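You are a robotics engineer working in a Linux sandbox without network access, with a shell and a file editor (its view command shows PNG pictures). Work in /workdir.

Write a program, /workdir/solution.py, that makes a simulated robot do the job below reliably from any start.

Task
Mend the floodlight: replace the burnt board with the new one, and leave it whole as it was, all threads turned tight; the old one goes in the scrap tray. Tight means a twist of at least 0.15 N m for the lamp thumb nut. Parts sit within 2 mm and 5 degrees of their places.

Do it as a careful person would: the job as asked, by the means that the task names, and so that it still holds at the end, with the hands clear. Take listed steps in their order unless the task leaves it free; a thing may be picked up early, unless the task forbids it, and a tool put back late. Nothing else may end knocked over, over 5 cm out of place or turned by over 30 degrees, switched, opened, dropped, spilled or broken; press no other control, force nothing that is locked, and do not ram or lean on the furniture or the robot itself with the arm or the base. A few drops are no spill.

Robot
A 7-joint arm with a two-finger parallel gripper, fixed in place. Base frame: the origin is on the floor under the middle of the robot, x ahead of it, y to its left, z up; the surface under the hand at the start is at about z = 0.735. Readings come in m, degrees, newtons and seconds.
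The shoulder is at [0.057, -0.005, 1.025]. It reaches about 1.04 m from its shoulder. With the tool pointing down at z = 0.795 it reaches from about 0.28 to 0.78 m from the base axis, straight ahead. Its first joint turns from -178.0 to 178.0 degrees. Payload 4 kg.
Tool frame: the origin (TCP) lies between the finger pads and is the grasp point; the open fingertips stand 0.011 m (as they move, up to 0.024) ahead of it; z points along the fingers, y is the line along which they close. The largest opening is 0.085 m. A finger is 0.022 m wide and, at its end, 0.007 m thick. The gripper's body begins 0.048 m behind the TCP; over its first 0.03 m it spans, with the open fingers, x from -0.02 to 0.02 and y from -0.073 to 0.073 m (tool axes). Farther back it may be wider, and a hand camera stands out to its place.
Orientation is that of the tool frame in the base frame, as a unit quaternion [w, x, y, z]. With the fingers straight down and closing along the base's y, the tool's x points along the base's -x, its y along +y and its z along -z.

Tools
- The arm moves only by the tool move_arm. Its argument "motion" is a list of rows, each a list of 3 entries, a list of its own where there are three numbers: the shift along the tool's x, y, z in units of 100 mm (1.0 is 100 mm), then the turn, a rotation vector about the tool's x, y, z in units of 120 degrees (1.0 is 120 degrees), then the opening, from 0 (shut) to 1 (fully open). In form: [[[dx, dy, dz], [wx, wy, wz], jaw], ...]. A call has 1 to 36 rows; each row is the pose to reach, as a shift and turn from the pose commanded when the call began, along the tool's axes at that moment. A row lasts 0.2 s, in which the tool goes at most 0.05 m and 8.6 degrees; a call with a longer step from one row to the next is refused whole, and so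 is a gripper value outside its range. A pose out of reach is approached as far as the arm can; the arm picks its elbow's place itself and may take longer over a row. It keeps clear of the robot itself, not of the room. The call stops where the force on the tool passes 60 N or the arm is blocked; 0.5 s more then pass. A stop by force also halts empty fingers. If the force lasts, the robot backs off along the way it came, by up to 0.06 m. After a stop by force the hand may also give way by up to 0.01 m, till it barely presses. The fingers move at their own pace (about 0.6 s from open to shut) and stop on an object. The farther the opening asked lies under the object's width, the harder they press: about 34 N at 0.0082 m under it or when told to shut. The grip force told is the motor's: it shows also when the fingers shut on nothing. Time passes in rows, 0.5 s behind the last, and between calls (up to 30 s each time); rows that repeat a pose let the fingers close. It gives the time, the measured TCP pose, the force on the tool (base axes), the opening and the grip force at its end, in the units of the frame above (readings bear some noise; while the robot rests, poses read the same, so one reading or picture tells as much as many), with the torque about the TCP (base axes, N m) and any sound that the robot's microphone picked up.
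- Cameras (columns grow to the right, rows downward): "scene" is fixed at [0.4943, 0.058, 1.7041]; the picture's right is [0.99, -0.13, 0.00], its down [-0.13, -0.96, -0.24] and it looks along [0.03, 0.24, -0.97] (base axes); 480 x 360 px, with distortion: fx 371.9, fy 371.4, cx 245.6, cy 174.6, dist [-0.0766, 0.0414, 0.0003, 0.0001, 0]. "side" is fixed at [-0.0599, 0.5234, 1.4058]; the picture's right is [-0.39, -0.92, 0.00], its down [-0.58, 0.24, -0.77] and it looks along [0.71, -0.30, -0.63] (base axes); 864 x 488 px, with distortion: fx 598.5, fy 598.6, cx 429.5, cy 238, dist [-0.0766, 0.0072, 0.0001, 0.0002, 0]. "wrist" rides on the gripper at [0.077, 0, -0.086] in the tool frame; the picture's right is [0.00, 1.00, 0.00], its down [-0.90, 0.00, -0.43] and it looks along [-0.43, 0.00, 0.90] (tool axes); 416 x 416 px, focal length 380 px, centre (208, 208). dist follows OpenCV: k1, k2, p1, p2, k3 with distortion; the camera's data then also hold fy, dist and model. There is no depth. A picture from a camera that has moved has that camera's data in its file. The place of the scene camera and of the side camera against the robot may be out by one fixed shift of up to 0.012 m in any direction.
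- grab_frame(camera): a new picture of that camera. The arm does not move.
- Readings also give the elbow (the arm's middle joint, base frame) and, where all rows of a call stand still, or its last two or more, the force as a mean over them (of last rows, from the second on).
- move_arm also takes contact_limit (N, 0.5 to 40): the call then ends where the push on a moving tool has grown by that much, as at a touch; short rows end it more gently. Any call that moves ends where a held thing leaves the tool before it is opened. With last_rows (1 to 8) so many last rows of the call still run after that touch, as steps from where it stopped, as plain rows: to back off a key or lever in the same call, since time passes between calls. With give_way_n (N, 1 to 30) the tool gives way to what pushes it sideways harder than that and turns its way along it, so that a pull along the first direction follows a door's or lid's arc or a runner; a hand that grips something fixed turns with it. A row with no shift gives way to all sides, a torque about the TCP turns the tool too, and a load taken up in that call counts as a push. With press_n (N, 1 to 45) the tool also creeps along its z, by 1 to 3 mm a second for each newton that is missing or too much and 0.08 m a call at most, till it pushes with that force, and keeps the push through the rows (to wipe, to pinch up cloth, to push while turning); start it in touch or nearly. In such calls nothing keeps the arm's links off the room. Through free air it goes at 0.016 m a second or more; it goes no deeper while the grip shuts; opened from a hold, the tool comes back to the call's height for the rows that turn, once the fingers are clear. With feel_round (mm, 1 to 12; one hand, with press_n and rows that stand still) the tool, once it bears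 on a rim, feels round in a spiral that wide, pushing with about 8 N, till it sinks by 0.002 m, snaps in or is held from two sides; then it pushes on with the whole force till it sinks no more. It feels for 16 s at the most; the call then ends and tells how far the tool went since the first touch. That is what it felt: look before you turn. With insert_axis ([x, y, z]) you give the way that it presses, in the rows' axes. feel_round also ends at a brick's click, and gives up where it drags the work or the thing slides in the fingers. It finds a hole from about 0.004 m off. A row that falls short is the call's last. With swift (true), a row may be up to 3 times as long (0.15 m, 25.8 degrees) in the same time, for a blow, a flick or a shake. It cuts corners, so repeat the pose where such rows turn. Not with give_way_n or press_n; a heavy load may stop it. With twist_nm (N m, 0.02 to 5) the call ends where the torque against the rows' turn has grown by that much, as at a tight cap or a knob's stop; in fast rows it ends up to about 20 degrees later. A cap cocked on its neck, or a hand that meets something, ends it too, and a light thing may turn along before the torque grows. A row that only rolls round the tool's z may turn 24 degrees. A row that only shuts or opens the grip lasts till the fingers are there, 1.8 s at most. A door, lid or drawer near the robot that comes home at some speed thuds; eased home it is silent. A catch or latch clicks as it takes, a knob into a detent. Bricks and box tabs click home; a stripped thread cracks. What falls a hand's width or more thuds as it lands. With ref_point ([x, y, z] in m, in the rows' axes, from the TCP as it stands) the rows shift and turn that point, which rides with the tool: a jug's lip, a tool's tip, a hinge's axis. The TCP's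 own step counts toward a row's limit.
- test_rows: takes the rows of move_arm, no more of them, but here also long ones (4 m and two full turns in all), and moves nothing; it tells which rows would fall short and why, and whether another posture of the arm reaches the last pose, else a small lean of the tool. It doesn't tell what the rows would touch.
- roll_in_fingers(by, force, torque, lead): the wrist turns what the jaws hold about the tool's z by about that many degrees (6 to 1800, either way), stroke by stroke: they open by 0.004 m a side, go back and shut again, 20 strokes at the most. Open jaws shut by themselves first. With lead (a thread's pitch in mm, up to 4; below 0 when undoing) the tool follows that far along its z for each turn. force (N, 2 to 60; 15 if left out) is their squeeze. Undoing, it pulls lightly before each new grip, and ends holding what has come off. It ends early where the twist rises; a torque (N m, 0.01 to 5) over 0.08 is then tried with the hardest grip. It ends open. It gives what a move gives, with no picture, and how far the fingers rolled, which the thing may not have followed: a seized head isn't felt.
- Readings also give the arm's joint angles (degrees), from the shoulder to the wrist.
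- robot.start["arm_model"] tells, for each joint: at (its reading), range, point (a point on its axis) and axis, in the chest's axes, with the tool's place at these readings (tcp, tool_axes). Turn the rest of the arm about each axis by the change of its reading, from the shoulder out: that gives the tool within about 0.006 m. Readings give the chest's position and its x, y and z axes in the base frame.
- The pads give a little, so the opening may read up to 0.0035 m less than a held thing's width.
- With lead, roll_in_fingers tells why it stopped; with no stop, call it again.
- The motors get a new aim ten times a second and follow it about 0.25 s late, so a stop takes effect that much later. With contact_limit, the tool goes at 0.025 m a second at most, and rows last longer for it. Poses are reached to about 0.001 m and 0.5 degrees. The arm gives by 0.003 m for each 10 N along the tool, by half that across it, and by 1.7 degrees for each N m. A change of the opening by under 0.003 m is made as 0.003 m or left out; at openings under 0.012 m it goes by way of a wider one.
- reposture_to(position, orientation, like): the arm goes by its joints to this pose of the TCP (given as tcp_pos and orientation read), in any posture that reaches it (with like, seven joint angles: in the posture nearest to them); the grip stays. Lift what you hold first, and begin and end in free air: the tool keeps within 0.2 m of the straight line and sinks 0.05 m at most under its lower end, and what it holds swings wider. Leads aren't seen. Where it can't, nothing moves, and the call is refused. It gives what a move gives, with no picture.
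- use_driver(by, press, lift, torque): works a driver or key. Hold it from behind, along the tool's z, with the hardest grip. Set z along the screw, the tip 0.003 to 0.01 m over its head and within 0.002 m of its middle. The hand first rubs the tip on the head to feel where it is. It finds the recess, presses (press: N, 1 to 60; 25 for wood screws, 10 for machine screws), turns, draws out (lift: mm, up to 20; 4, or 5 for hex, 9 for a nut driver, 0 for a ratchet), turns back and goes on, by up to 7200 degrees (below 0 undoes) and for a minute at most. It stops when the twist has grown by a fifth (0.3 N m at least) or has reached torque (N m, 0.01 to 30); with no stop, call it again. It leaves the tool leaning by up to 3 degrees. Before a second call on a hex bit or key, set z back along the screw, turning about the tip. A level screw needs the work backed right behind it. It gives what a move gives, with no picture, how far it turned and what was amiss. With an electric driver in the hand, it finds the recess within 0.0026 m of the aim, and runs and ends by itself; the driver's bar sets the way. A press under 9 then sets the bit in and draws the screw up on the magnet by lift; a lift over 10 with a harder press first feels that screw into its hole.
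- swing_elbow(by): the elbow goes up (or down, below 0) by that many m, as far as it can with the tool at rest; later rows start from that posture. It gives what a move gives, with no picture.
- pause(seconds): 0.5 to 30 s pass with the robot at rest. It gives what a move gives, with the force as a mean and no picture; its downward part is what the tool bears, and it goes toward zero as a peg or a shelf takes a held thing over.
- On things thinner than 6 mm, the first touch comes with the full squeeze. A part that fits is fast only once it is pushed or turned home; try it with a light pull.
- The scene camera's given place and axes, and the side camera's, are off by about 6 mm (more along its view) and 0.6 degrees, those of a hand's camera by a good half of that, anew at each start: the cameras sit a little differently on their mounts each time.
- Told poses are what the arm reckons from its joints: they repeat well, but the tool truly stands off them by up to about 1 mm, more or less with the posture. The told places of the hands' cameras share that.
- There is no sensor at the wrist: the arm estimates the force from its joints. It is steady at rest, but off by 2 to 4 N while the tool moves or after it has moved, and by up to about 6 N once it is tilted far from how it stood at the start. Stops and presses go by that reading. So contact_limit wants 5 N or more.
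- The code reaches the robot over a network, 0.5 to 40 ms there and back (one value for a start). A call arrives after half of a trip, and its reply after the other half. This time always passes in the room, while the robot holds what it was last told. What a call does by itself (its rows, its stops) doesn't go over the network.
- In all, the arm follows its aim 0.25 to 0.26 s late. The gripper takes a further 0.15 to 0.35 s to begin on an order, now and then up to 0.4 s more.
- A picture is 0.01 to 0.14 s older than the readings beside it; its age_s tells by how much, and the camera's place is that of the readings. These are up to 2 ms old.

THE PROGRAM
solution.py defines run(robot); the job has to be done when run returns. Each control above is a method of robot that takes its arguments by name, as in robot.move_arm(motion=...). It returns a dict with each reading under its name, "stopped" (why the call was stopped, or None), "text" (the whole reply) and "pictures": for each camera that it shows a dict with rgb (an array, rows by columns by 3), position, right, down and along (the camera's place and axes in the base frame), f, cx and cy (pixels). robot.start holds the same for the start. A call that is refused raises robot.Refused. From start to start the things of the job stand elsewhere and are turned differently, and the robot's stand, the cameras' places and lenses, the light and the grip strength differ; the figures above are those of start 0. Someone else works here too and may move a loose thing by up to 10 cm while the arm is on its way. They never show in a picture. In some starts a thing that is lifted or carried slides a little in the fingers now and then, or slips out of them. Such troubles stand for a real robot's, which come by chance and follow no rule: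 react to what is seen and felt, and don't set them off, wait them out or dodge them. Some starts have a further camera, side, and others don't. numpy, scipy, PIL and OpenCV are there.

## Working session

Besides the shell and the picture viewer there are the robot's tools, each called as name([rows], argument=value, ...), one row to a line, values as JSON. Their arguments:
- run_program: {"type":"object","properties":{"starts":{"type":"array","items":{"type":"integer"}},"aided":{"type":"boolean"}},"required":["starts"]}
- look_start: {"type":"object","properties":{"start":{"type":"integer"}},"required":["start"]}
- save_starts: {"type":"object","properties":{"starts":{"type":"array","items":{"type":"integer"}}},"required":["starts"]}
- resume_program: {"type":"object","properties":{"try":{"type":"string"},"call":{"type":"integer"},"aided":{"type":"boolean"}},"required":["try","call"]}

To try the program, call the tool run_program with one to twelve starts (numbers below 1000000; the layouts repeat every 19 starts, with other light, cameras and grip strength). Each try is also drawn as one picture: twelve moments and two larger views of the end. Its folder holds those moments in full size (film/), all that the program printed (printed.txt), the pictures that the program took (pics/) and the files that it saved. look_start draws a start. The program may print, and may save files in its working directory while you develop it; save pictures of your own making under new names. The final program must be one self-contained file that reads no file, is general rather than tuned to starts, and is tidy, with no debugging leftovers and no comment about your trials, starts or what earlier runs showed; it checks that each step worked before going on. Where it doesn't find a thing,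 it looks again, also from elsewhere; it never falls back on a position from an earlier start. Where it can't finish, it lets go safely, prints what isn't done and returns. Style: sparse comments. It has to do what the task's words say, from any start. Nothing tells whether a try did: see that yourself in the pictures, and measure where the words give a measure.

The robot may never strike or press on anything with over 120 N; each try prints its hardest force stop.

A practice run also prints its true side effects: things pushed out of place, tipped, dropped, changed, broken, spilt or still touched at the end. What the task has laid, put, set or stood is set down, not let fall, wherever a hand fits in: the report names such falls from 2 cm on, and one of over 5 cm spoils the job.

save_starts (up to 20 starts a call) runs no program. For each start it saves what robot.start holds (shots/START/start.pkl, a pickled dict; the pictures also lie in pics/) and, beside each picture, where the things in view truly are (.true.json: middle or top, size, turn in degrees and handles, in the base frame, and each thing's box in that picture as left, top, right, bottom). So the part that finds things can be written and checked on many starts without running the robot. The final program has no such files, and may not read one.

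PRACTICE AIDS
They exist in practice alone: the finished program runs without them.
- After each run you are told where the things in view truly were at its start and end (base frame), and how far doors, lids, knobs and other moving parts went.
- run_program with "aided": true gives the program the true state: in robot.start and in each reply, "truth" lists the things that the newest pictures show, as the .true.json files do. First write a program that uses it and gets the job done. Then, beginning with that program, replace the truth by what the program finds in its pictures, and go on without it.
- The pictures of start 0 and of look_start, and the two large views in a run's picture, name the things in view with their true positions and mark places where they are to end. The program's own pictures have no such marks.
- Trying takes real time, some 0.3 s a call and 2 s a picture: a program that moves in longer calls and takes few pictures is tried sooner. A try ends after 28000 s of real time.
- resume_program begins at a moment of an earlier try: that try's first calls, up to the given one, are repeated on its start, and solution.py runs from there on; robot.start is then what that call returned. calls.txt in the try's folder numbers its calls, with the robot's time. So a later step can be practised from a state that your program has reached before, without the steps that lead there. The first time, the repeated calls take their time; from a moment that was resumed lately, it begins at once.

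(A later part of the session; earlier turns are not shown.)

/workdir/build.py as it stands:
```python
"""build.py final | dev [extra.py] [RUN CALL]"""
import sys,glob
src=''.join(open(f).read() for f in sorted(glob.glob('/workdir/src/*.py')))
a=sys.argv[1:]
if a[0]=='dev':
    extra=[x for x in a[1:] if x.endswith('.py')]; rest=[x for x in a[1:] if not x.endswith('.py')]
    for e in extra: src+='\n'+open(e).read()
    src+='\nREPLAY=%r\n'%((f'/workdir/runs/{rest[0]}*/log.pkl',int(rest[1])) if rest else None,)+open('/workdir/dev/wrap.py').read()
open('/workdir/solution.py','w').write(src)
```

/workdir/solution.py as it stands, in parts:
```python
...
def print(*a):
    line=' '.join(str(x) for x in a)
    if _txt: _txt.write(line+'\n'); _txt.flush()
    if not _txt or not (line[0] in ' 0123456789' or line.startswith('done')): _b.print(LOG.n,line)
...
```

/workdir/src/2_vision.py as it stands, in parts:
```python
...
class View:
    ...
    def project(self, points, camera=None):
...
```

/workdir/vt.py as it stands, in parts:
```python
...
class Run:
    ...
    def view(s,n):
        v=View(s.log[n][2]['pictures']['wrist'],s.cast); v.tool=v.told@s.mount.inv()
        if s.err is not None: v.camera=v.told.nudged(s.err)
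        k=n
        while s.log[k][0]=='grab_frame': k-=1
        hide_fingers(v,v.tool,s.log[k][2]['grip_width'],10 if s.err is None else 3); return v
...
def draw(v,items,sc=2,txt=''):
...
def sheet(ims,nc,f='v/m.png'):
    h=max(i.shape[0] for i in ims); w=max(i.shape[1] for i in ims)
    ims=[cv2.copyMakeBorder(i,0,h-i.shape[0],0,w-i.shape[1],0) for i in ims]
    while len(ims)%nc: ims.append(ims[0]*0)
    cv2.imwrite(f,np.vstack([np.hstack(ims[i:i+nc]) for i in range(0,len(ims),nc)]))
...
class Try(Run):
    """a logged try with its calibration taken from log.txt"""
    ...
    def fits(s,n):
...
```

```bash
cd /workdir; awk '/^314 /,/^334 /' runs/034_start290/log.txt | cut -c1-230; echo; awk '/^343 /,/^360 /' runs/034_start229/log.txt | cut -c1-230
```

```text
314 screw_on>swing_back t675.3 [363.5 435.2 841.2] F [0.5, -1.2, -0.5] w34.6/0 j 25 56 -58 84 49 67 107  
315 PIC screw_on>nut_rise
      fit thumb nut [364.2 434.9 828.7] y136.0 t0.0 e0.86 c1.00 v1.00
      fit thumb nut [364.2 434.9 828.7] y136.0 t0.0 e0.86 c1.00 v1.00
      fit thumb nut [364.2 434.9 828.7] y134.4 t0.0 e0.85 c1.00 v1.00
      fit thumb nut [363.8 434.5 829.2] y136.1 t0.1 e0.94 c1.00 v1.00
316 screw_on>stroke t680.8 [364.1 435.  840. ] F [3.3, -1.2, 0.3] w24.3/7 j 87 54 61 87 -50 69 -105  
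317 screw_on>swing_back t684.1 [364.5 434.3 840.5] F [1.0, 0.2, -0.9] w33.9/0 j 28 52 -50 84 43 63 -32  
318 screw_on>tighten t702.5 [363.6 434.6 839.6] F [1.0, -2.6, -0.9] w36.8/0 j 74 44 33 86 -27 56 -164 | it turns too hard, or the strokes slip, at about 0.30 N m {'fingers rolled': 160.0, 'strokes': 3}
319 screw_on>tighten t722.9 [363.9 435.1 839.7] F [2.3, -0.7, -0.4] w35.5/0 j 48 42 -10 85 8 53 -25 | the twist at the wrist rose to the torque asked for {'fingers rolled': 2.0, 'strokes': 2}
320 PIC screw_on>nut_rise
      fit thumb nut [364.2 434.9 828.7] y132.0 t0.0 e0.97 c1.00 v1.00
      fit thumb nut [364.2 434.9 828.7] y131.3 t0.0 e0.97 c1.00 v1.00
      fit thumb nut [364.2 434.9 828.7] y137.4 t0.0 e0.97 c1.00 v1.00
      fit thumb nut [364.  434.8 828.3] y132.1 t0.2 e0.96 c1.00 v1.00
321 screw_on>go t724.3 [364.6 435.3 868.9] F [0.4, -2.3, -0.9] w35.5/0 j 45 40 -15 83 12 57 -9  
322 PIC 
      fit thumb nut [364.  434.9 828.9] y132.0 t1.2 e0.99 c1.00 v1.00
      fit thumb nut [364.  434.9 833.3] y0.0 t0.0 e0.53 c1.00 v1.00
      fit thumb nut [363.8 434.7 828.2] y132.0 t0.0 e0.97 c1.00 v1.00
done: screw the thumb nut tight
323 pick_up>travel>go t726.5 [354.4 334.9 869.6] F [-0.4, -0.8, -0.1] w32.6/0 j 28 33 -29 101 20 50 35  
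324 pick_up>travel>go t728.8 [348.4 268.9 868.9] F [1.3, -0.9, -1.0] w32.6/0 j 15 30 -39 110 26 47 66  
325 go>keep_elbow_in>raise_elbow t730.3 [348.3 268.7 869.7] F [1.1, -0.6, -1.4] w32.6/0 j 30 26 -16 111 10 44 81  {'out of reach, approached as far as the arm can': 'row 1'}
326 pick_up>travel>feel_to t734.0 [348.2 268.4 795.3] F [0.5, -2.0, -0.9] w32.6/0 j 33 34 -13 115 15 31 77  
327 PIC pick_up
      fit thumb nut [346.3 269.  751.5] y134.5 t0.8 e0.01 c0.17 v1.00
      detect thumb nut 0.1s [347.6 356.1 750.3] y0.1 t1.6 e0.97 c0.58 v0.85 | [345.4 354.7 755.6] y1.0 t7.2 e0.81 c0.58 v0.86
      detect thumb nut 0.0s 
      fit thumb nut [347.4 355.9 755. ] y-0.0 t0.0 e0.47 c0.58 v0.89
      fit thumb nut [348.4 356.5 748.2] y3.5 t0.0 e0.76 c0.58 v0.85
328 travel>rise>go t735.5 [348.2 268.3 869.8] F [1.4, -0.7, -1.6] w32.6/0 j 29 26 -18 111 11 44 80  
329 pick_up>travel>go t737.2 [348.8 321.3 869.2] F [1.9, 0.0, -0.7] w32.6/0 j 28 32 -28 103 19 49 113  
330 pick_up>travel>go t738.8 [349.4 356.5 869.5] F [1.0, -1.9, -2.2] w32.6/0 j 27 37 -36 98 26 53 135  
331 go>keep_elbow_in>raise_elbow t740.2 [349.4 356.7 869.5] F [0.6, -1.0, -0.7] w32.6/0 j 39 32 -16 98 11 50 148  {'out of reach, approached as far as the arm can': 'row 1'}
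332 pick_up>travel>feel_to t743.9 [349.  357.2 795.9] F [0.7, -0.3, -0.8] w32.6/0 j 41 40 -13 102 14 39 146  
333 PIC pick_up
      fit thumb nut [347.4 356.4 749.6] y134.5 t1.1 e0.91 c1.00 v1.00
      fit thumb nut [347.4 356.4 753.9] y0.0 t0.0 e0.50 c1.00 v1.00
      fit thumb nut [348.  356.7 748.2] y134.5 t0.0 e0.88 c1.00 v1.00
334 pick_up>go t745.0 [349.2 357.2 796.1] F [0.7, -0.3, -0.7] w32.6/0 j 41 40 -13 102 14 39 146  

343 screw_on>swing_back t798.6 [611.6 258.7 844.3] F [0.7, 1.2, 0.3] w34.4/0 j 1 64 -61 63 54 78 113  
344 PIC screw_on>nut_rise
      fit thumb nut [611.5 258.9 831.8] y135.4 t0.0 e0.55 c1.00 v1.00
      fit thumb nut [611.5 258.9 831.8] y135.3 t0.0 e0.55 c1.00 v1.00
      fit thumb nut [611.5 258.9 831.8] y135.2 t0.0 e0.53 c1.00 v1.00
      fit thumb nut [611.3 258.3 831.8] y135.4 t0.2 e0.88 c1.00 v1.00
345 screw_on>stroke t804.3 [611.6 258.6 843.2] F [0.8, -2.7, -0.2] w24.4/13 j 49 60 57 66 -48 77 -115  
346 screw_on>swing_back t810.1 [611.8 259.  843.6] F [0.5, -0.5, 0.2] w33.7/0 j 0 66 -66 63 59 81 112  
347 PIC screw_on>nut_rise
      fit thumb nut [611.5 258.9 832.1] y138.5 t0.0 e0.41 c1.00 v1.00
      fit thumb nut [611.5 258.9 831.8] y135.3 t0.0 e0.37 c1.00 v1.00
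      fit thumb nut [611.5 258.9 832.1] y132.2 t0.0 e0.41 c1.00 v1.00
      fit thumb nut [611.7 258.3 831.6] y137.4 t0.2 e0.91 c1.00 v1.00
348 screw_on>stroke t815.8 [611.4 258.2 841.8] F [-0.4, -3.1, 1.4] w23.7/9 j 51 63 66 66 -56 81 -112  
349 screw_on>swing_back t821.7 [611.7 258.8 842.9] F [-0.2, 0.9, 0.6] w34.4/0 j 1 64 -61 63 54 78 114  
350 PIC screw_on>nut_rise
      fit thumb nut [611.5 259.  830. ] y135.4 t0.0 e0.87 c1.00 v1.00
      fit thumb nut [611.5 259.  830. ] y135.5 t0.0 e0.87 c1.00 v1.00
      fit thumb nut [611.5 259.  830. ] y135.4 t0.0 e0.87 c1.00 v1.00
      fit thumb nut [611.4 258.9 830.1] y135.4 t0.1 e0.88 c1.00 v1.00
351 screw_on>stroke t827.4 [611.4 258.3 841.6] F [1.0, -2.3, 0.8] w24.4/13 j 49 60 57 66 -49 76 -115  
352 screw_on>swing_back t833.3 [611.7 259.  841.7] F [0.1, 0.7, -0.2] w33.7/0 j 0 67 -66 63 58 81 112  
353 PIC screw_on>nut_rise
      fit thumb nut [611.5 258.9 830.3] y138.7 t0.0 e0.50 c1.00 v1.00
      fit thumb nut [611.5 259.  828.1] y135.4 t0.0 e0.19 c1.00 v1.00
      fit thumb nut [611.5 258.9 830.3] y132.0 t0.0 e0.47 c1.00 v1.00
      fit thumb nut [611.6 258.2 829.8] y138.4 t0.2 e0.92 c1.00 v1.00
354 screw_on>stroke t838.9 [611.6 258.6 839.7] F [-0.2, -2.3, 0.4] w23.7/9 j 51 63 66 66 -56 81 -112  
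355 screw_on>swing_back t842.4 [612.  258.7 842.3] F [0.7, 0.9, 1.3] w34.0/0 j 6 58 -45 64 39 71 -23  
356 screw_on>tighten t861.0 [611.7 258.6 841.3] F [0.4, -0.2, 0.0] w35.9/0 j 32 51 16 65 -14 64 -170 | it turns too hard, or the strokes slip, at about 0.28 N m {'fingers rolled': 140.0, 'strokes': 3}
357 screw_on>tighten t884.2 [612.2 258.7 840.5] F [-0.5, 0.3, 0.5] w36.6/0 j 17 52 -15 65 13 64 -36 | the twist at the wrist rose to the torque asked for {'fingers rolled': 22.0, 'strokes': 2}
358 PIC screw_on>nut_rise
      fit thumb nut [611.5 258.9 829.2] y135.3 t0.0 e0.72 c1.00 v1.00
      fit thumb nut [611.5 258.9 829.2] y134.3 t0.0 e0.74 c1.00 v1.00
      fit thumb nut [611.5 258.9 829.3] y134.2 t0.0 e0.72 c1.00 v1.00
      fit thumb nut [611.1 258.6 828.8] y135.1 t0.2 e0.82 c1.00 v1.00
359 screw_on>go t885.8 [611.  259.4 870.3] F [0.2, 1.4, -0.1] w33.7/0 j 15 51 -22 62 18 69 -10  
360 PIC 
```

```bash
cd /workdir; echo '{}' > dev/plan.json; python3 build.py final; python3 -m py_compile solution.py; wc -l solution.py; awk 'length>120' solution.py | wc -l; python3 -m pyflakes solution.py 2>&1 | head; grep -n "#" solution.py | grep -v "\-\-\-\-" ; python3 - <<'EOF'
import re,ast
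s=open('solution.py').read()
print('triple blanks',len(re.findall(r'\n\n\n\n',s)))
t=ast.parse(s)
names=[n.name for n in ast.walk(t) if isinstance(n,(ast.FunctionDef,ast.ClassDef))]+[x.id for n in t.body if isinstance(n,ast.Assign) for x in ast.walk(n.targets[0]) if isinstance(x,ast.Name)]
for n in names:
    if not n.startswith('__') and len(re.findall(r'\b'+n+r'\b',s))<2: print('unused',n)
EOF
grep -n "open(\|pickle\|truth" solution.py; sed -n '/def look_at/,/def find_lamp/p;/def scrap/,/plates onto/p;/def straight_to/,/def untwist/p' solution.py
```

```text
1597 solution.py
0
python3.13: No module named pyflakes
16:# Heights over the table.
100:# Shapes are given in mm, from the middle of the top face, with x along the length.
238:        # What lies under the pane shows through it, but hardly changes its greenness.
835:BENCH_ROOM = np.array([0.22, 0.2, np.inf])  # how far from the lamp the hand looks around, clear of the walls
841:    seat: Pose          # its place on the lamp
842:    pose: Pose          # where it was last known to be
843:    tips: float         # how far over its underside the fingertips are to end
844:    ledge: float = 0.0  # the height of what stands out under it on the lamp
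845:    hold: Pose = None   # its pose in the tool frame while it is held
846:    spot: Pose = None   # the place that it is to be parked on
triple blanks 0
    def straight_to(self, goal):
        start = self.aim
        for _ in range(3):
            rows = self.path(self.aim, goal, 0.025 if self.load else 0.04)
            ran = self.sweep(rows + rows[-1:])
            if self.bumped:
                self.run(self.path(self.aim, start, 0.025))
                raise Blocked("something is in the arm's way")
            if ran:
                if self.is_at(goal, 1.6 * MM, 0.8):
                    return True
                self.aim = self.tool
        return self.is_at(goal, 5 * MM, 3)

    def untwist(self, pose):
    def look_at(self, p, height, yaw):
        """A view of the place p, taken from over the bench."""
        load, goal = self.arm.load, self.eye.viewpoint(p, self.table + height, yaw)
        inside = self.lamp.of(np.clip(self.lamp.inv().of(goal.p), -BENCH_ROOM, BENCH_ROOM))
        self.travel(self.arm.pulled_in(Pose(inside, goal.R)), None if load else WIDE_OPEN)
        view = self.eye.look()
        if load:
            view.hide((view.tool @ load.hold).of(load.shape.corners(1 * MM)))
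        return view

    def looks_around(self, guess):
        """Views of the guessed place from several sides, then of the rest of the bench."""
        bench = [self.lamp.of([x, y, -FRAME_TOP]) for x, y in ((0.17, 0), (0, 0.12), (-0.17, 0), (0, -0.05))]
        sides = (70, -20, -110)
        places = [(guess.p, side) for side in sides if guess is not None] + [(p, side) for side in sides for p in bench]
        for p, side in places:
            with suppress(Blocked):
                yield self.look_at(p, OVERVIEW, self.arm.azimuth(Pose(p)) + side)

    def find_lamp(self):
    def scrap(self, part):
        part.spot = self.tray.at_height(self.table + TRAY_FLOOR)
        if not (tray_still_at(self.over(part, part.spot), self.tray) and self.set_down(part)):
            part.spot = self.table_spot(part)
            self.park(part)
            raise Mishap("the scrap tray isn't where it was seen")

    # ---- plates onto the studsgrep: warning: stray \ before -
grep: warning: stray \ before -
grep: warning: stray \ before -
```

run_program(starts=[129,130,131,132,133,134])

```text
start 129: the program ran to its end; ended at 1127 s after 467 calls; force stops 0; side effects: none; picture: runs/036_start129/film.png
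truly, at the start (base frame, m): new board middle [0.458, 0.596, 0.749], turned -41.0 degrees; spacer plate middle [0.506, 0.435, 0.78], turned -45.0 degrees; reflector block middle [0.506, 0.435, 0.792], turned -45.0 degrees; cover pane middle [0.506, 0.435, 0.804], turned -45.0 degrees; front frame middle [0.506, 0.435, 0.811], turned -45.0 degrees; lamp thumb nut middle [0.47, 0.47, 0.822], turned -45.0 degrees; lamp thumb nut middle [0.541, 0.4, 0.822], turned -45.0 degrees; burnt board middle [0.506, 0.435, 0.775], turned -45.0 degrees; scrap tray top [0.695, 0.304, 0.739], turned -46.0 degrees; ribbed parts rest middle [0.388, 0.517, 0.741], turned -41.0 degrees
truly, at the end (base frame, m): new board middle [0.506, 0.435, 0.775], turned -45.0 degrees; spacer plate middle [0.506, 0.434, 0.78], turned -45.0 degrees; reflector block middle [0.505, 0.434, 0.792], turned -45.0 degrees; cover pane middle [0.506, 0.434, 0.804], turned -45.0 degrees; front frame middle [0.505, 0.434, 0.811], turned -45.0 degrees; lamp thumb nut middle [0.47, 0.47, 0.822], turned 64.0 degrees; lamp thumb nut middle [0.541, 0.4, 0.822], turned 51.0 degrees; burnt board middle [0.694, 0.304, 0.741], turned -135.0 degrees; scrap tray top [0.695, 0.304, 0.739], turned -46.0 degrees; scrap tray middle [0.695, 0.304, 0.747], turned -46.0 degrees; ribbed parts rest middle [0.389, 0.518, 0.741], turned -41.0 degrees; leaflet middle [0.768, 0.578, 0.868], turned -58.0 degrees
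truly, parts that move: blue shipping box right side turns from 90 (shut) to 0 (open) degrees: 0 at the start, 0 to 0 on the way, 0 at the end; blue shipping box right back ear turns from 90 (shut) to 0 (open) degrees: 0 at the start, 0 to 0 on the way, 0 at the end; blue shipping box right lid wing turns from 90 (shut) to 0 (open) degrees: 0 at the start, 0 to 0 on the way, 0 at the end
done: find the things
done: take off the thumb nut
done: take off the thumb nut
done: take off the front frame
done: take off the cover pane
done: take off the reflector block
done: take off the spacer plate
done: lay the burnt board in the scrap tray
done: put on the new board
Looking again: the spacer plate slipped out of the fingers.
Looking again: the spacer plate sat askew in the fingers.
done: put on the spacer plate
done: put on the reflector block
done: put on the cover pane
done: put on the front frame
Looking again: the thumb nut wasn't turned.
done: screw the thumb nut tight
done: screw the thumb nut tight
The floodlight is mended.

start 130: the program ran to its end; ended at 851 s after 364 calls; force stops 0; side effects: none; picture: runs/036_start130/film.png
truly, at the start (base frame, m): new board middle [0.501, 0.526, 0.749], turned -37.0 degrees; spacer plate middle [0.612, 0.329, 0.78], turned -45.0 degrees; reflector block middle [0.612, 0.329, 0.792], turned -45.0 degrees; cover pane middle [0.612, 0.329, 0.804], turned -45.0 degrees; front frame middle [0.612, 0.329, 0.811], turned -45.0 degrees; lamp thumb nut middle [0.576, 0.364, 0.822], turned -45.0 degrees; lamp thumb nut middle [0.647, 0.293, 0.822], turned -45.0 degrees; burnt board middle [0.612, 0.329, 0.775], turned -45.0 degrees; scrap tray top [0.715, 0.214, 0.739], turned -60.0 degrees;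 ribbed parts rest middle [0.438, 0.442, 0.741], turned -37.0 degrees
truly, at the end (base frame, m): new board middle [0.611, 0.33, 0.775], turned -45.0 degrees; spacer plate middle [0.612, 0.329, 0.78], turned -45.0 degrees; reflector block middle [0.612, 0.33, 0.792], turned -45.0 degrees; cover pane middle [0.612, 0.33, 0.804], turned -45.0 degrees; front frame middle [0.611, 0.33, 0.811], turned -45.0 degrees; lamp thumb nut middle [0.576, 0.364, 0.822], turned 49.0 degrees; lamp thumb nut middle [0.647, 0.293, 0.822], turned 23.0 degrees; burnt board middle [0.715, 0.215, 0.741], turned -150.0 degrees; scrap tray top [0.716, 0.215, 0.739], turned -60.0 degrees; scrap tray middle [0.716, 0.215, 0.747], turned -60.0 degrees; ribbed parts rest middle [0.438, 0.442, 0.741], turned -37.0 degrees; leaflet middle [0.78, 0.607, 0.868], turned -54.0 degrees
truly, parts that move: blue shipping box right side turns from 90 (shut) to 0 (open) degrees: 0 at the start, 0 to 0 on the way, 0 at the end; blue shipping box right back ear turns from 90 (shut) to 0 (open) degrees: 0 at the start, 0 to 0 on the way, 0 at the end; blue shipping box right lid wing turns from 90 (shut) to 0 (open) degrees: 0 at the start, 0 to 0 on the way, 0 at the end; blue shipping box right front ear turns from 90 (shut) to 0 (open) degrees: -0 at the start, -0 to -0 on the way, -0 at the end; blue shipping box inner wall turns from 90 (shut) to 0 (open) degrees: -0 at the start, -0 to -0 on the way, -0 at the end
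done: find the things
done: take off the thumb nut
done: take off the thumb nut
done: take off the front frame
done: take off the cover pane
done: take off the reflector block
done: take off the spacer plate
done: lay the burnt board in the scrap tray
done: put on the new board
done: put on the spacer plate
done: put on the reflector block
done: put on the cover pane
done: put on the front frame
done: screw the thumb nut tight
done: screw the thumb nut tight
The floodlight is mended.

start 131: the program ran to its end; ended at 903 s after 369 calls; force stops 0; side effects: none; picture: runs/036_start131/film.png
truly, at the start (base frame, m): new board middle [0.465, 0.643, 0.749], turned -35.0 degrees; spacer plate middle [0.541, 0.47, 0.78], turned -45.0 degrees; reflector block middle [0.541, 0.47, 0.792], turned -45.0 degrees; cover pane middle [0.541, 0.47, 0.804], turned -45.0 degrees; front frame middle [0.541, 0.47, 0.811], turned -45.0 degrees; lamp thumb nut middle [0.506, 0.506, 0.822], turned -45.0 degrees; lamp thumb nut middle [0.576, 0.435, 0.822], turned -45.0 degrees; burnt board middle [0.541, 0.47, 0.775], turned -45.0 degrees; scrap tray top [0.689, 0.32, 0.739], turned -98.0 degrees; ribbed parts rest middle [0.404, 0.557, 0.741], turned -35.0 degrees
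truly, at the end (base frame, m): new board middle [0.541, 0.471, 0.775], turned -45.0 degrees; spacer plate middle [0.542, 0.47, 0.78], turned -45.0 degrees; reflector block middle [0.541, 0.47, 0.792], turned -45.0 degrees; cover pane middle [0.541, 0.47, 0.804], turned -45.0 degrees; front frame middle [0.541, 0.47, 0.811], turned -45.0 degrees; lamp thumb nut middle [0.506, 0.506, 0.822], turned 18.0 degrees; lamp thumb nut middle [0.576, 0.435, 0.822], turned 45.0 degrees; burnt board middle [0.689, 0.319, 0.741], turned -8.0 degrees; scrap tray top [0.689, 0.32, 0.739], turned -98.0 degrees; scrap tray middle [0.689, 0.32, 0.747], turned -98.0 degrees; ribbed parts rest middle [0.405, 0.557, 0.741], turned -35.0 degrees; leaflet middle [0.777, 0.68, 0.868], turned -44.0 degrees
truly, parts that move: blue shipping box right side turns from 90 (shut) to 0 (open) degrees: 0 at the start, 0 to 0 on the way, 0 at the end; blue shipping box right back ear turns from 90 (shut) to 0 (open) degrees: 0 at the start, 0 to 0 on the way, 0 at the end; blue shipping box right front ear turns from 90 (shut) to 0 (open) degrees: -0 at the start, -0 to -0 on the way, -0 at the end; blue shipping box right lid wing turns from 90 (shut) to 0 (open) degrees: 0 at the start, 0 to 0 on the way, 0 at the end
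done: find the things
done: take off the thumb nut
done: take off the thumb nut
done: take off the front frame
done: take off the cover pane
done: take off the reflector block
done: take off the spacer plate
done: lay the burnt board in the scrap tray
done: put on the new board
done: put on the spacer plate
done: put on the reflector block
done: put on the cover pane
done: put on the front frame
done: screw the thumb nut tight
done: screw the thumb nut tight
The floodlight is mended.

start 132: the program ran to its end; ended at 851 s after 366 calls; force stops 0; side effects: none; picture: runs/036_start132/film.png
truly, at the start (base frame, m): new board middle [0.39, 0.409, 0.749], turned -62.0 degrees; spacer plate middle [0.47, 0.258, 0.78], turned -45.0 degrees; reflector block middle [0.47, 0.258, 0.792], turned -45.0 degrees; cover pane middle [0.47, 0.258, 0.804], turned -45.0 degrees; front frame middle [0.47, 0.258, 0.811], turned -45.0 degrees; lamp thumb nut middle [0.435, 0.293, 0.822], turned -45.0 degrees; lamp thumb nut middle [0.506, 0.223, 0.822], turned -45.0 degrees; burnt board middle [0.47, 0.258, 0.775], turned -45.0 degrees; scrap tray top [0.607, 0.177, 0.739], turned -42.0 degrees; ribbed parts rest middle [0.297, 0.36, 0.741], turned -62.0 degrees; o-ring tin middle [0.202, 0.47, 0.744], turned -37.0 degrees; spare cell case middle [0.279, 0.548, 0.744], turned -49.0 degrees; blue shipping box right side middle [0.15, 0.545, 0.736], turned to 0.0 degrees (shut 90.0, open 0.0); blue shipping box right front ear middle [0.088, 0.483, 0.736], turned to -0.0 degrees (shut 90.0, open 0.0)
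truly, at the end (base frame, m): new board middle [0.471, 0.258, 0.775], turned -45.0 degrees; spacer plate middle [0.47, 0.259, 0.78], turned -45.0 degrees; reflector block middle [0.47, 0.259, 0.792], turned -45.0 degrees; cover pane middle [0.47, 0.258, 0.804], turned -45.0 degrees; front frame middle [0.47, 0.259, 0.811], turned -45.0 degrees; lamp thumb nut middle [0.435, 0.293, 0.822], turned 56.0 degrees; lamp thumb nut middle [0.506, 0.223, 0.822], turned 42.0 degrees; burnt board middle [0.609, 0.177, 0.741], turned -132.0 degrees; scrap tray top [0.607, 0.177, 0.739], turned -42.0 degrees; scrap tray middle [0.607, 0.177, 0.747], turned -42.0 degrees; ribbed parts rest middle [0.298, 0.361, 0.741], turned -62.0 degrees; leaflet middle [0.686, 0.497, 0.868], turned -49.0 degrees
truly, parts that move: blue shipping box right side turns from 90 (shut) to 0 (open) degrees: 0 at the start, 0 to 0 on the way, 0 at the end; blue shipping box right front ear turns from 90 (shut) to 0 (open) degrees: -0 at the start, -0 to -0 on the way, -0 at the end; blue shipping box right back ear turns from 90 (shut) to 0 (open) degrees: 0 at the start, 0 to 0 on the way, 0 at the end; blue shipping box inner wall turns from 90 (shut) to 0 (open) degrees: -0 at the start, -0 to -0 on the way, -0 at the end; blue shipping box right lid wing turns from 90 (shut) to 0 (open) degrees: 0 at the start, 0 to 0 on the way, 0 at the end
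done: find the things
done: take off the thumb nut
done: take off the thumb nut
done: take off the front frame
done: take off the cover pane
done: take off the reflector block
done: take off the spacer plate
done: lay the burnt board in the scrap tray
done: put on the new board
done: put on the spacer plate
done: put on the reflector block
done: put on the cover pane
done: put on the front frame
done: screw the thumb nut tight
done: screw the thumb nut tight
The floodlight is mended.

start 133: the program ran to its end; ended at 873 s after 370 calls; force stops 0; side effects: none; picture: runs/036_start133/film.png
truly, at the start (base frame, m): new board middle [0.463, 0.49, 0.749], turned -43.0 degrees; spacer plate middle [0.541, 0.258, 0.78], turned -45.0 degrees; reflector block middle [0.541, 0.258, 0.792], turned -45.0 degrees; cover pane middle [0.541, 0.258, 0.804], turned -45.0 degrees; front frame middle [0.541, 0.258, 0.811], turned -45.0 degrees; lamp thumb nut middle [0.506, 0.293, 0.822], turned -45.0 degrees; lamp thumb nut middle [0.576, 0.223, 0.822], turned -45.0 degrees; burnt board middle [0.541, 0.258, 0.775], turned -45.0 degrees; scrap tray top [0.722, 0.148, 0.739], turned -47.0 degrees; scrap tray middle [0.722, 0.148, 0.747], turned -47.0 degrees
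truly, at the end (base frame, m): new board middle [0.541, 0.258, 0.775], turned -45.0 degrees; spacer plate middle [0.54, 0.258, 0.78], turned -45.0 degrees; reflector block middle [0.541, 0.257, 0.792], turned -45.0 degrees; cover pane middle [0.542, 0.258, 0.804], turned -45.0 degrees; front frame middle [0.541, 0.258, 0.811], turned -45.0 degrees; lamp thumb nut middle [0.506, 0.293, 0.822], turned 58.0 degrees; lamp thumb nut middle [0.576, 0.223, 0.822], turned 37.0 degrees; burnt board middle [0.722, 0.148, 0.741], turned -137.0 degrees; scrap tray top [0.723, 0.149, 0.739], turned -47.0 degrees; scrap tray middle [0.723, 0.149, 0.747], turned -47.0 degrees; ribbed parts rest middle [0.392, 0.414, 0.741], turned -43.0 degrees; leaflet middle [0.713, 0.528, 0.868], turned -46.0 degrees
truly, parts that move: blue shipping box right side turns from 90 (shut) to 0 (open) degrees: 0 at the start, 0 to 0 on the way, 0 at the end; blue shipping box right back ear turns from 90 (shut) to 0 (open) degrees: 0 at the start, 0 to 0 on the way, 0 at the end; blue shipping box right front ear turns from 90 (shut) to 0 (open) degrees: -0 at the start, -0 to -0 on the way, -0 at the end; blue shipping box right lid wing turns from 90 (shut) to 0 (open) degrees: 0 at the start, 0 to 0 on the way, 0 at the end; blue shipping box front wall turns from 90 (shut) to 0 (open) degrees: -0 at the start, -0 to -0 on the way, -0 at the end
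done: find the things
done: take off the thumb nut
done: take off the thumb nut
done: take off the front frame
done: take off the cover pane
done: take off the reflector block
done: take off the spacer plate
done: lay the burnt board in the scrap tray
done: put on the new board
done: put on the spacer plate
done: put on the reflector block
done: put on the cover pane
done: put on the front frame
done: screw the thumb nut tight
done: screw the thumb nut tight
The floodlight is mended.

start 134: the program ran to its end; ended at 1026 s after 406 calls; force stops 0; side effects: none; picture: runs/036_start134/film.png
truly, at the start (base frame, m): new board middle [0.524, 0.519, 0.749], turned -33.0 degrees; spacer plate middle [0.576, 0.293, 0.78], turned -45.0 degrees; reflector block middle [0.576, 0.293, 0.792], turned -45.0 degrees; cover pane middle [0.576, 0.293, 0.804], turned -45.0 degrees; front frame middle [0.576, 0.293, 0.811], turned -45.0 degrees; lamp thumb nut middle [0.541, 0.329, 0.822], turned -45.0 degrees; lamp thumb nut middle [0.612, 0.258, 0.822], turned -45.0 degrees; burnt board middle [0.576, 0.293, 0.775], turned -45.0 degrees; scrap tray top [0.643, 0.116, 0.739], turned -62.0 degrees; ribbed parts rest middle [0.467, 0.431, 0.741], turned -33.0 degrees; o-ring tin middle [0.308, 0.506, 0.744], turned -37.0 degrees; blue shipping box right front ear middle [0.194, 0.519, 0.736], turned to -0.0 degrees (shut 90.0, open 0.0); spare cell case middle [0.385, 0.583, 0.744], turned -49.0 degrees; blue shipping box right side middle [0.256, 0.58, 0.736], turned to 0.0 degrees (shut 90.0, open 0.0); scrap tray middle [0.643, 0.116, 0.747], turned -62.0 degrees
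truly, at the end (base frame, m): new board middle [0.577, 0.294, 0.775], turned -45.0 degrees; spacer plate middle [0.576, 0.294, 0.78], turned -45.0 degrees; reflector block middle [0.576, 0.294, 0.792], turned -45.0 degrees; cover pane middle [0.576, 0.294, 0.804], turned -45.0 degrees; front frame middle [0.576, 0.294, 0.811], turned -45.0 degrees; lamp thumb nut middle [0.541, 0.329, 0.822], turned 70.0 degrees; lamp thumb nut middle [0.612, 0.258, 0.822], turned 34.0 degrees; burnt board middle [0.639, 0.115, 0.741], turned -153.0 degrees; scrap tray top [0.642, 0.116, 0.739], turned -62.0 degrees; scrap tray middle [0.642, 0.116, 0.747], turned -62.0 degrees; ribbed parts rest middle [0.468, 0.431, 0.741], turned -33.0 degrees; leaflet middle [0.837, 0.48, 0.868], turned -53.0 degrees
truly, parts that move: blue shipping box right front ear turns from 90 (shut) to 0 (open) degrees: -0 at the start, -0 to -0 on the way, -0 at the end; blue shipping box right side turns from 90 (shut) to 0 (open) degrees: 0 at the start, 0 to 0 on the way, 0 at the end; blue shipping box right back ear turns from 90 (shut) to 0 (open) degrees: 0 at the start, 0 to 0 on the way, 0 at the end; blue shipping box right lid wing turns from 90 (shut) to 0 (open) degrees: 0 at the start, 0 to 0 on the way, 0 at the end
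done: find the things
done: take off the thumb nut
done: take off the thumb nut
done: take off the front frame
done: take off the cover pane
done: take off the reflector block
done: take off the spacer plate
done: lay the burnt board in the scrap tray
done: put on the new board
done: put on the spacer plate
done: put on the reflector block
done: put on the cover pane
done: put on the front frame
Looking again: the thumb nut isn't on its stud.
done: screw the thumb nut tight
done: screw the thumb nut tight
The floodlight is mended.
```

```bash
cd /workdir; cp solution.py final_036.py; cp -r src src_036; head -5 runs/036_start129/calls.txt | cut -c1-300; ls runs/036_start134/pics | tail -40 | tr '\n' ' '; echo; sed -n 285,345p runs/036_start134/calls.txt | cut -c1-200
```

```text
1 14.4 s reposture_to
2 16.5 s move_arm
3 16.5 s grab_frame
4 18.7 s move_arm
5 18.8 s grab_frame
377_wrist.json 377_wrist.png 385_wrist.json 385_wrist.png 388_wrist.json 388_wrist.png 391_wrist.json 391_wrist.png 395_wrist.json 395_wrist.png 401_wrist.json 401_wrist.png 403_wrist.json 403_wrist.png 409_wrist.json 409_wrist.png 412_wrist.json 412_wrist.png 420_wrist.json 420_wrist.png 426_wrist.json 426_wrist.png 430_wrist.json 430_wrist.png 433_wrist.json 433_wrist.png 436_wrist.json 436_wrist.png 439_wrist.json 439_wrist.png 442_wrist.json 442_wrist.png 446_wrist.json 446_wrist.png 449_wrist.json 449_wrist.png 453_wrist.json 453_wrist.png 455_wrist.json 455_wrist.png 
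285 594.8 s grab_frame
286 595.7 s move_arm
287 598.2 s move_arm
288 600.1 s move_arm
289 605.5 s move_arm
290 611.1 s move_arm
291 611.1 s grab_frame
292 616.8 s move_arm
293 622.6 s move_arm
294 622.6 s grab_frame
295 628.2 s move_arm
296 633.8 s move_arm
297 633.8 s grab_frame
298 639.4 s move_arm
299 645.0 s move_arm
300 645.0 s grab_frame
301 650.8 s move_arm
302 656.5 s move_arm
303 656.6 s grab_frame
304 657.3 s move_arm
305 658.2 s move_arm
306 658.2 s grab_frame
307 661.0 s swing_elbow
308 662.9 s move_arm
309 663.0 s grab_frame
310 664.9 s move_arm
311 666.8 s move_arm
312 667.9 s swing_elbow
313 670.8 s move_arm
314 670.8 s grab_frame
315 673.2 s move_arm
316 679.0 s move_arm
317 684.7 s move_arm
318 690.6 s move_arm
319 696.3 s move_arm
320 702.1 s move_arm
321 707.7 s move_arm
322 713.5 s move_arm
323 719.3 s move_arm
324 725.1 s move_arm
325 726.0 s move_arm
326 728.5 s swing_elbow
327 730.4 s move_arm
328 732.3 s move_arm
329 734.0 s move_arm
330 735.0 s swing_elbow
331 737.7 s move_arm
332 737.7 s grab_frame
333 738.7 s move_arm
334 741.2 s move_arm
335 743.0 s move_arm
336 744.7 s move_arm
337 750.1 s move_arm
338 755.9 s move_arm
339 755.9 s grab_frame
340 761.3 s move_arm
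341 767.3 s move_arm
342 767.3 s grab_frame
343 772.9 s move_arm
344 778.6 s move_arm
345 778.6 s grab_frame
```

```bash
cd /workdir; python3 build.py dev; python3 -m py_compile solution.py
```

```text
(no output)
```

run_program(starts=[129,134])

```text
start 129: the program ran to its end; ended at 856 s after 369 calls; force stops 0; side effects: none; picture: runs/037_start129/film.png
truly, at the start (base frame, m): new board middle [0.458, 0.596, 0.749], turned -41.0 degrees; spacer plate middle [0.506, 0.435, 0.78], turned -45.0 degrees; reflector block middle [0.506, 0.435, 0.792], turned -45.0 degrees; cover pane middle [0.506, 0.435, 0.804], turned -45.0 degrees; front frame middle [0.506, 0.435, 0.811], turned -45.0 degrees; lamp thumb nut middle [0.47, 0.47, 0.822], turned -45.0 degrees; lamp thumb nut middle [0.541, 0.4, 0.822], turned -45.0 degrees; burnt board middle [0.506, 0.435, 0.775], turned -45.0 degrees; scrap tray top [0.695, 0.304, 0.739], turned -46.0 degrees; ribbed parts rest middle [0.388, 0.517, 0.741], turned -41.0 degrees
truly, at the end (base frame, m): new board middle [0.506, 0.435, 0.775], turned -45.0 degrees; spacer plate middle [0.506, 0.435, 0.78], turned -45.0 degrees; reflector block middle [0.505, 0.435, 0.792], turned -45.0 degrees; cover pane middle [0.506, 0.434, 0.804], turned -45.0 degrees; front frame middle [0.506, 0.435, 0.811], turned -45.0 degrees; lamp thumb nut middle [0.47, 0.47, 0.822], turned 40.0 degrees; lamp thumb nut middle [0.541, 0.4, 0.822], turned 45.0 degrees; burnt board middle [0.694, 0.304, 0.741], turned -135.0 degrees; scrap tray top [0.695, 0.304, 0.739], turned -46.0 degrees; scrap tray middle [0.695, 0.304, 0.747], turned -46.0 degrees; ribbed parts rest middle [0.389, 0.518, 0.741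], turned -41.0 degrees; leaflet middle [0.768, 0.578, 0.868], turned -58.0 degrees
truly, parts that move: blue shipping box right side turns from 90 (shut) to 0 (open) degrees: 0 at the start, 0 to 0 on the way, 0 at the end; blue shipping box right back ear turns from 90 (shut) to 0 (open) degrees: 0 at the start, 0 to 0 on the way, 0 at the end; blue shipping box right lid wing turns from 90 (shut) to 0 (open) degrees: 0 at the start, 0 to 0 on the way, 0 at the end
367 The floodlight is mended.

start 134: the program ran to its end; ended at 1077 s after 435 calls; force stops 0; side effects: none; picture: runs/037_start134/film.png
truly, at the start (base frame, m): new board middle [0.524, 0.519, 0.749], turned -33.0 degrees; spacer plate middle [0.576, 0.293, 0.78], turned -45.0 degrees; reflector block middle [0.576, 0.293, 0.792], turned -45.0 degrees; cover pane middle [0.576, 0.293, 0.804], turned -45.0 degrees; front frame middle [0.576, 0.293, 0.811], turned -45.0 degrees; lamp thumb nut middle [0.541, 0.329, 0.822], turned -45.0 degrees; lamp thumb nut middle [0.612, 0.258, 0.822], turned -45.0 degrees; burnt board middle [0.576, 0.293, 0.775], turned -45.0 degrees; scrap tray top [0.643, 0.116, 0.739], turned -62.0 degrees; ribbed parts rest middle [0.467, 0.431, 0.741], turned -33.0 degrees; o-ring tin middle [0.308, 0.506, 0.744], turned -37.0 degrees; blue shipping box right front ear middle [0.194, 0.519, 0.736], turned to -0.0 degrees (shut 90.0, open 0.0); spare cell case middle [0.385, 0.583, 0.744], turned -49.0 degrees; blue shipping box right side middle [0.256, 0.58, 0.736], turned to 0.0 degrees (shut 90.0, open 0.0); scrap tray middle [0.643, 0.116, 0.747], turned -62.0 degrees
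truly, at the end (base frame, m): new board middle [0.577, 0.294, 0.775], turned -45.0 degrees; spacer plate middle [0.576, 0.294, 0.78], turned -45.0 degrees; reflector block middle [0.577, 0.294, 0.792], turned -45.0 degrees; cover pane middle [0.576, 0.294, 0.804], turned -45.0 degrees; front frame middle [0.577, 0.294, 0.811], turned -45.0 degrees; lamp thumb nut middle [0.541, 0.329, 0.822], turned 14.0 degrees; lamp thumb nut middle [0.612, 0.258, 0.822], turned 50.0 degrees; burnt board middle [0.64, 0.116, 0.741], turned -153.0 degrees; scrap tray top [0.643, 0.116, 0.739], turned -62.0 degrees; scrap tray middle [0.643, 0.116, 0.747], turned -62.0 degrees; ribbed parts rest middle [0.468, 0.431, 0.741], turned -33.0 degrees; leaflet middle [0.837, 0.48, 0.868], turned -53.0 degrees
truly, parts that move: blue shipping box right front ear turns from 90 (shut) to 0 (open) degrees: -0 at the start, -0 to -0 on the way, -0 at the end; blue shipping box right side turns from 90 (shut) to 0 (open) degrees: 0 at the start, 0 to 0 on the way, 0 at the end; blue shipping box right back ear turns from 90 (shut) to 0 (open) degrees: 0 at the start, 0 to 0 on the way, 0 at the end; blue shipping box right lid wing turns from 90 (shut) to 0 (open) degrees: 0 at the start, 0 to 0 on the way, 0 at the end
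291 Looking again: the thumb nut isn't on its stud.
331 Looking again: the thumb nut isn't on its stud.
433 The floodlight is mended.
```

```bash
cd /workdir; grep -A4 "PIC screw_on>nut_rise" runs/037_start134/log.txt | awk '/PIC/{n=$1;k=0;next} /fit/{k++; if(k==1||k==4) printf "%s%s", (k==1? "\n" n " ":" | "), substr($0,21)}' | cut -c1-170; cat > t42.py <<'EOF'
from vt import *
T=Try('037_start134'); ims=[]
P=[n for n in T.pics if 'screw_on>nut_rise' in T.log[n][3]]
for n in [291,331]+P[2:4]:
    v=T.view(n); f=T.fits(n)[-1]
    im=draw(v,[f],sc=4,txt=''); c=(v.project(f[1].p[None])[0]*4).astype(int)
    im=im[max(0,c[1]-260):c[1]+260,c[0]-260:c[0]+260].copy(); cv2.putText(im,str(n),(3,14),0,0.5,(0,255,255),1); ims.append(im)
sheet(ims,2)
EOF
python3 t42.py
```

```text
291 [541.2 329.9 833.5] y134.0 t0.0 e0.16 c1.00 v0.94 | [541.1 330.1 836.8] y134.0 t0.0 e0.23 c1.00 v0.95
319 [541.2 329.9 832.5] y134.0 t0.0 e0.18 c1.00 v1.00 | [540.7 328.1 833. ] y134.0 t0.1 e0.84 c1.00 v0.94
322 [541.2 329.9 832.5] y134.0 t0.0 e0.17 c1.00 v0.96 | [540.9 328.2 832.8] y134.0 t0.2 e0.89 c1.00 v0.92
325 [541.2 329.9 831.9] y134.0 t0.0 e0.19 c1.00 v1.00 | [540.9 328.2 832. ] y134.0 t0.2 e0.90 c1.00 v0.94
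328 [541.2 329.9 830.8] y134.0 t0.0 e0.18 c1.00 v0.97 | [540.9 328.1 831. ] y134.0 t0.1 e0.89 c1.00 v0.91
331 [541.2 329.9 829.9] y134.0 t0.0 e0.14 c1.00 v1.00 | [541.1 329.8 828.1] y134.0 t0.0 e0.21 c1.00 v1.00
365 [541.2 329.9 833.4] y134.0 t0.0 e0.23 c1.00 v1.00 | [540.9 328.3 833.9] y134.0 t0.1 e0.89 c1.00 v0.94
368 [541.2 329.9 833. ] y134.0 t0.0 e0.19 c1.00 v1.00 | [540.9 328.2 833.3] y134.1 t0.2 e0.90 c1.00 v0.94
371 [541.2 329.9 831.9] y134.0 t0.0 e0.17 c1.00 v1.00 | [540.8 328.2 832. ] y134.2 t0.1 e0.89 c1.00 v0.94
374 [541.2 329.9 831.2] y134.0 t0.0 e0.17 c1.00 v1.00 | [541.1 328.3 831.5] y133.9 t0.1 e0.64 c1.00 v0.94
377 [541.2 329.9 830.2] y134.0 t0.0 e0.17 c1.00 v1.00 | [540.9 328.2 830.3] y134.0 t0.1 e0.90 c1.00 v0.92
382 [541.1 329.9 828.2] y134.0 t0.0 e0.76 c1.00 v1.00 | [540.6 329.5 828.7] y134.2 t0.0 e0.90 c1.00 v1.00
406 [610.7 257.9 834.5] y135.2 t0.0 e0.95 c1.00 v1.00 | [610.9 257.8 834.2] y135.2 t0.2 e0.97 c1.00 v1.00
409 [610.7 258.  833.7] y131.2 t0.0 e0.94 c1.00 v1.00 | [611.1 257.9 833.3] y131.2 t0.3 e0.96 c1.00 v1.00
412 [610.7 257.8 833.2] y136.8 t0.0 e0.82 c1.00 v1.00 | [611.  257.5 832.6] y137.5 t0.3 e0.96 c1.00 v1.00
415 [610.7 257.9 832.3] y130.2 t0.0 e0.96 c1.00 v1.00 | [611.1 257.7 831.8] y130.5 t0.3 e0.96 c1.00 v1.00
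418 [610.6 257.8 831.4] y131.5 t0.0 e0.60 c1.00 v1.00 | [611.  257.3 830.8] y127.9 t0.2 e0.90 c1.00 v1.00
421 [610.6 257.8 830.9] y136.5 t0.0 e0.79 c1.00 v1.00 | [611.  257.4 830.4] y134.5 t0.3 e0.92 c1.00 v1.00
424 [610.6 257.8 830.4] y130.4 t0.0 e0.60 c1.00 v1.00 | [611.2 257.3 829.6] y130.7 t0.3 e0.95 c1.00 v1.00
427 [610.7 257.9 829.5] y130.9 t0.0 e0.88 c1.00 v1.00 | [611.  257.8 829.1] y137.8 t0.3 e0.96 c1.00 v1.00
431 [610.7 257.9 828.2] y134.3 t0.0 e0.85 c1.00 v1.00 | [611.1 257.7 828.7] y134.3 t0.0 e0.79 c1.00 v1.00
```

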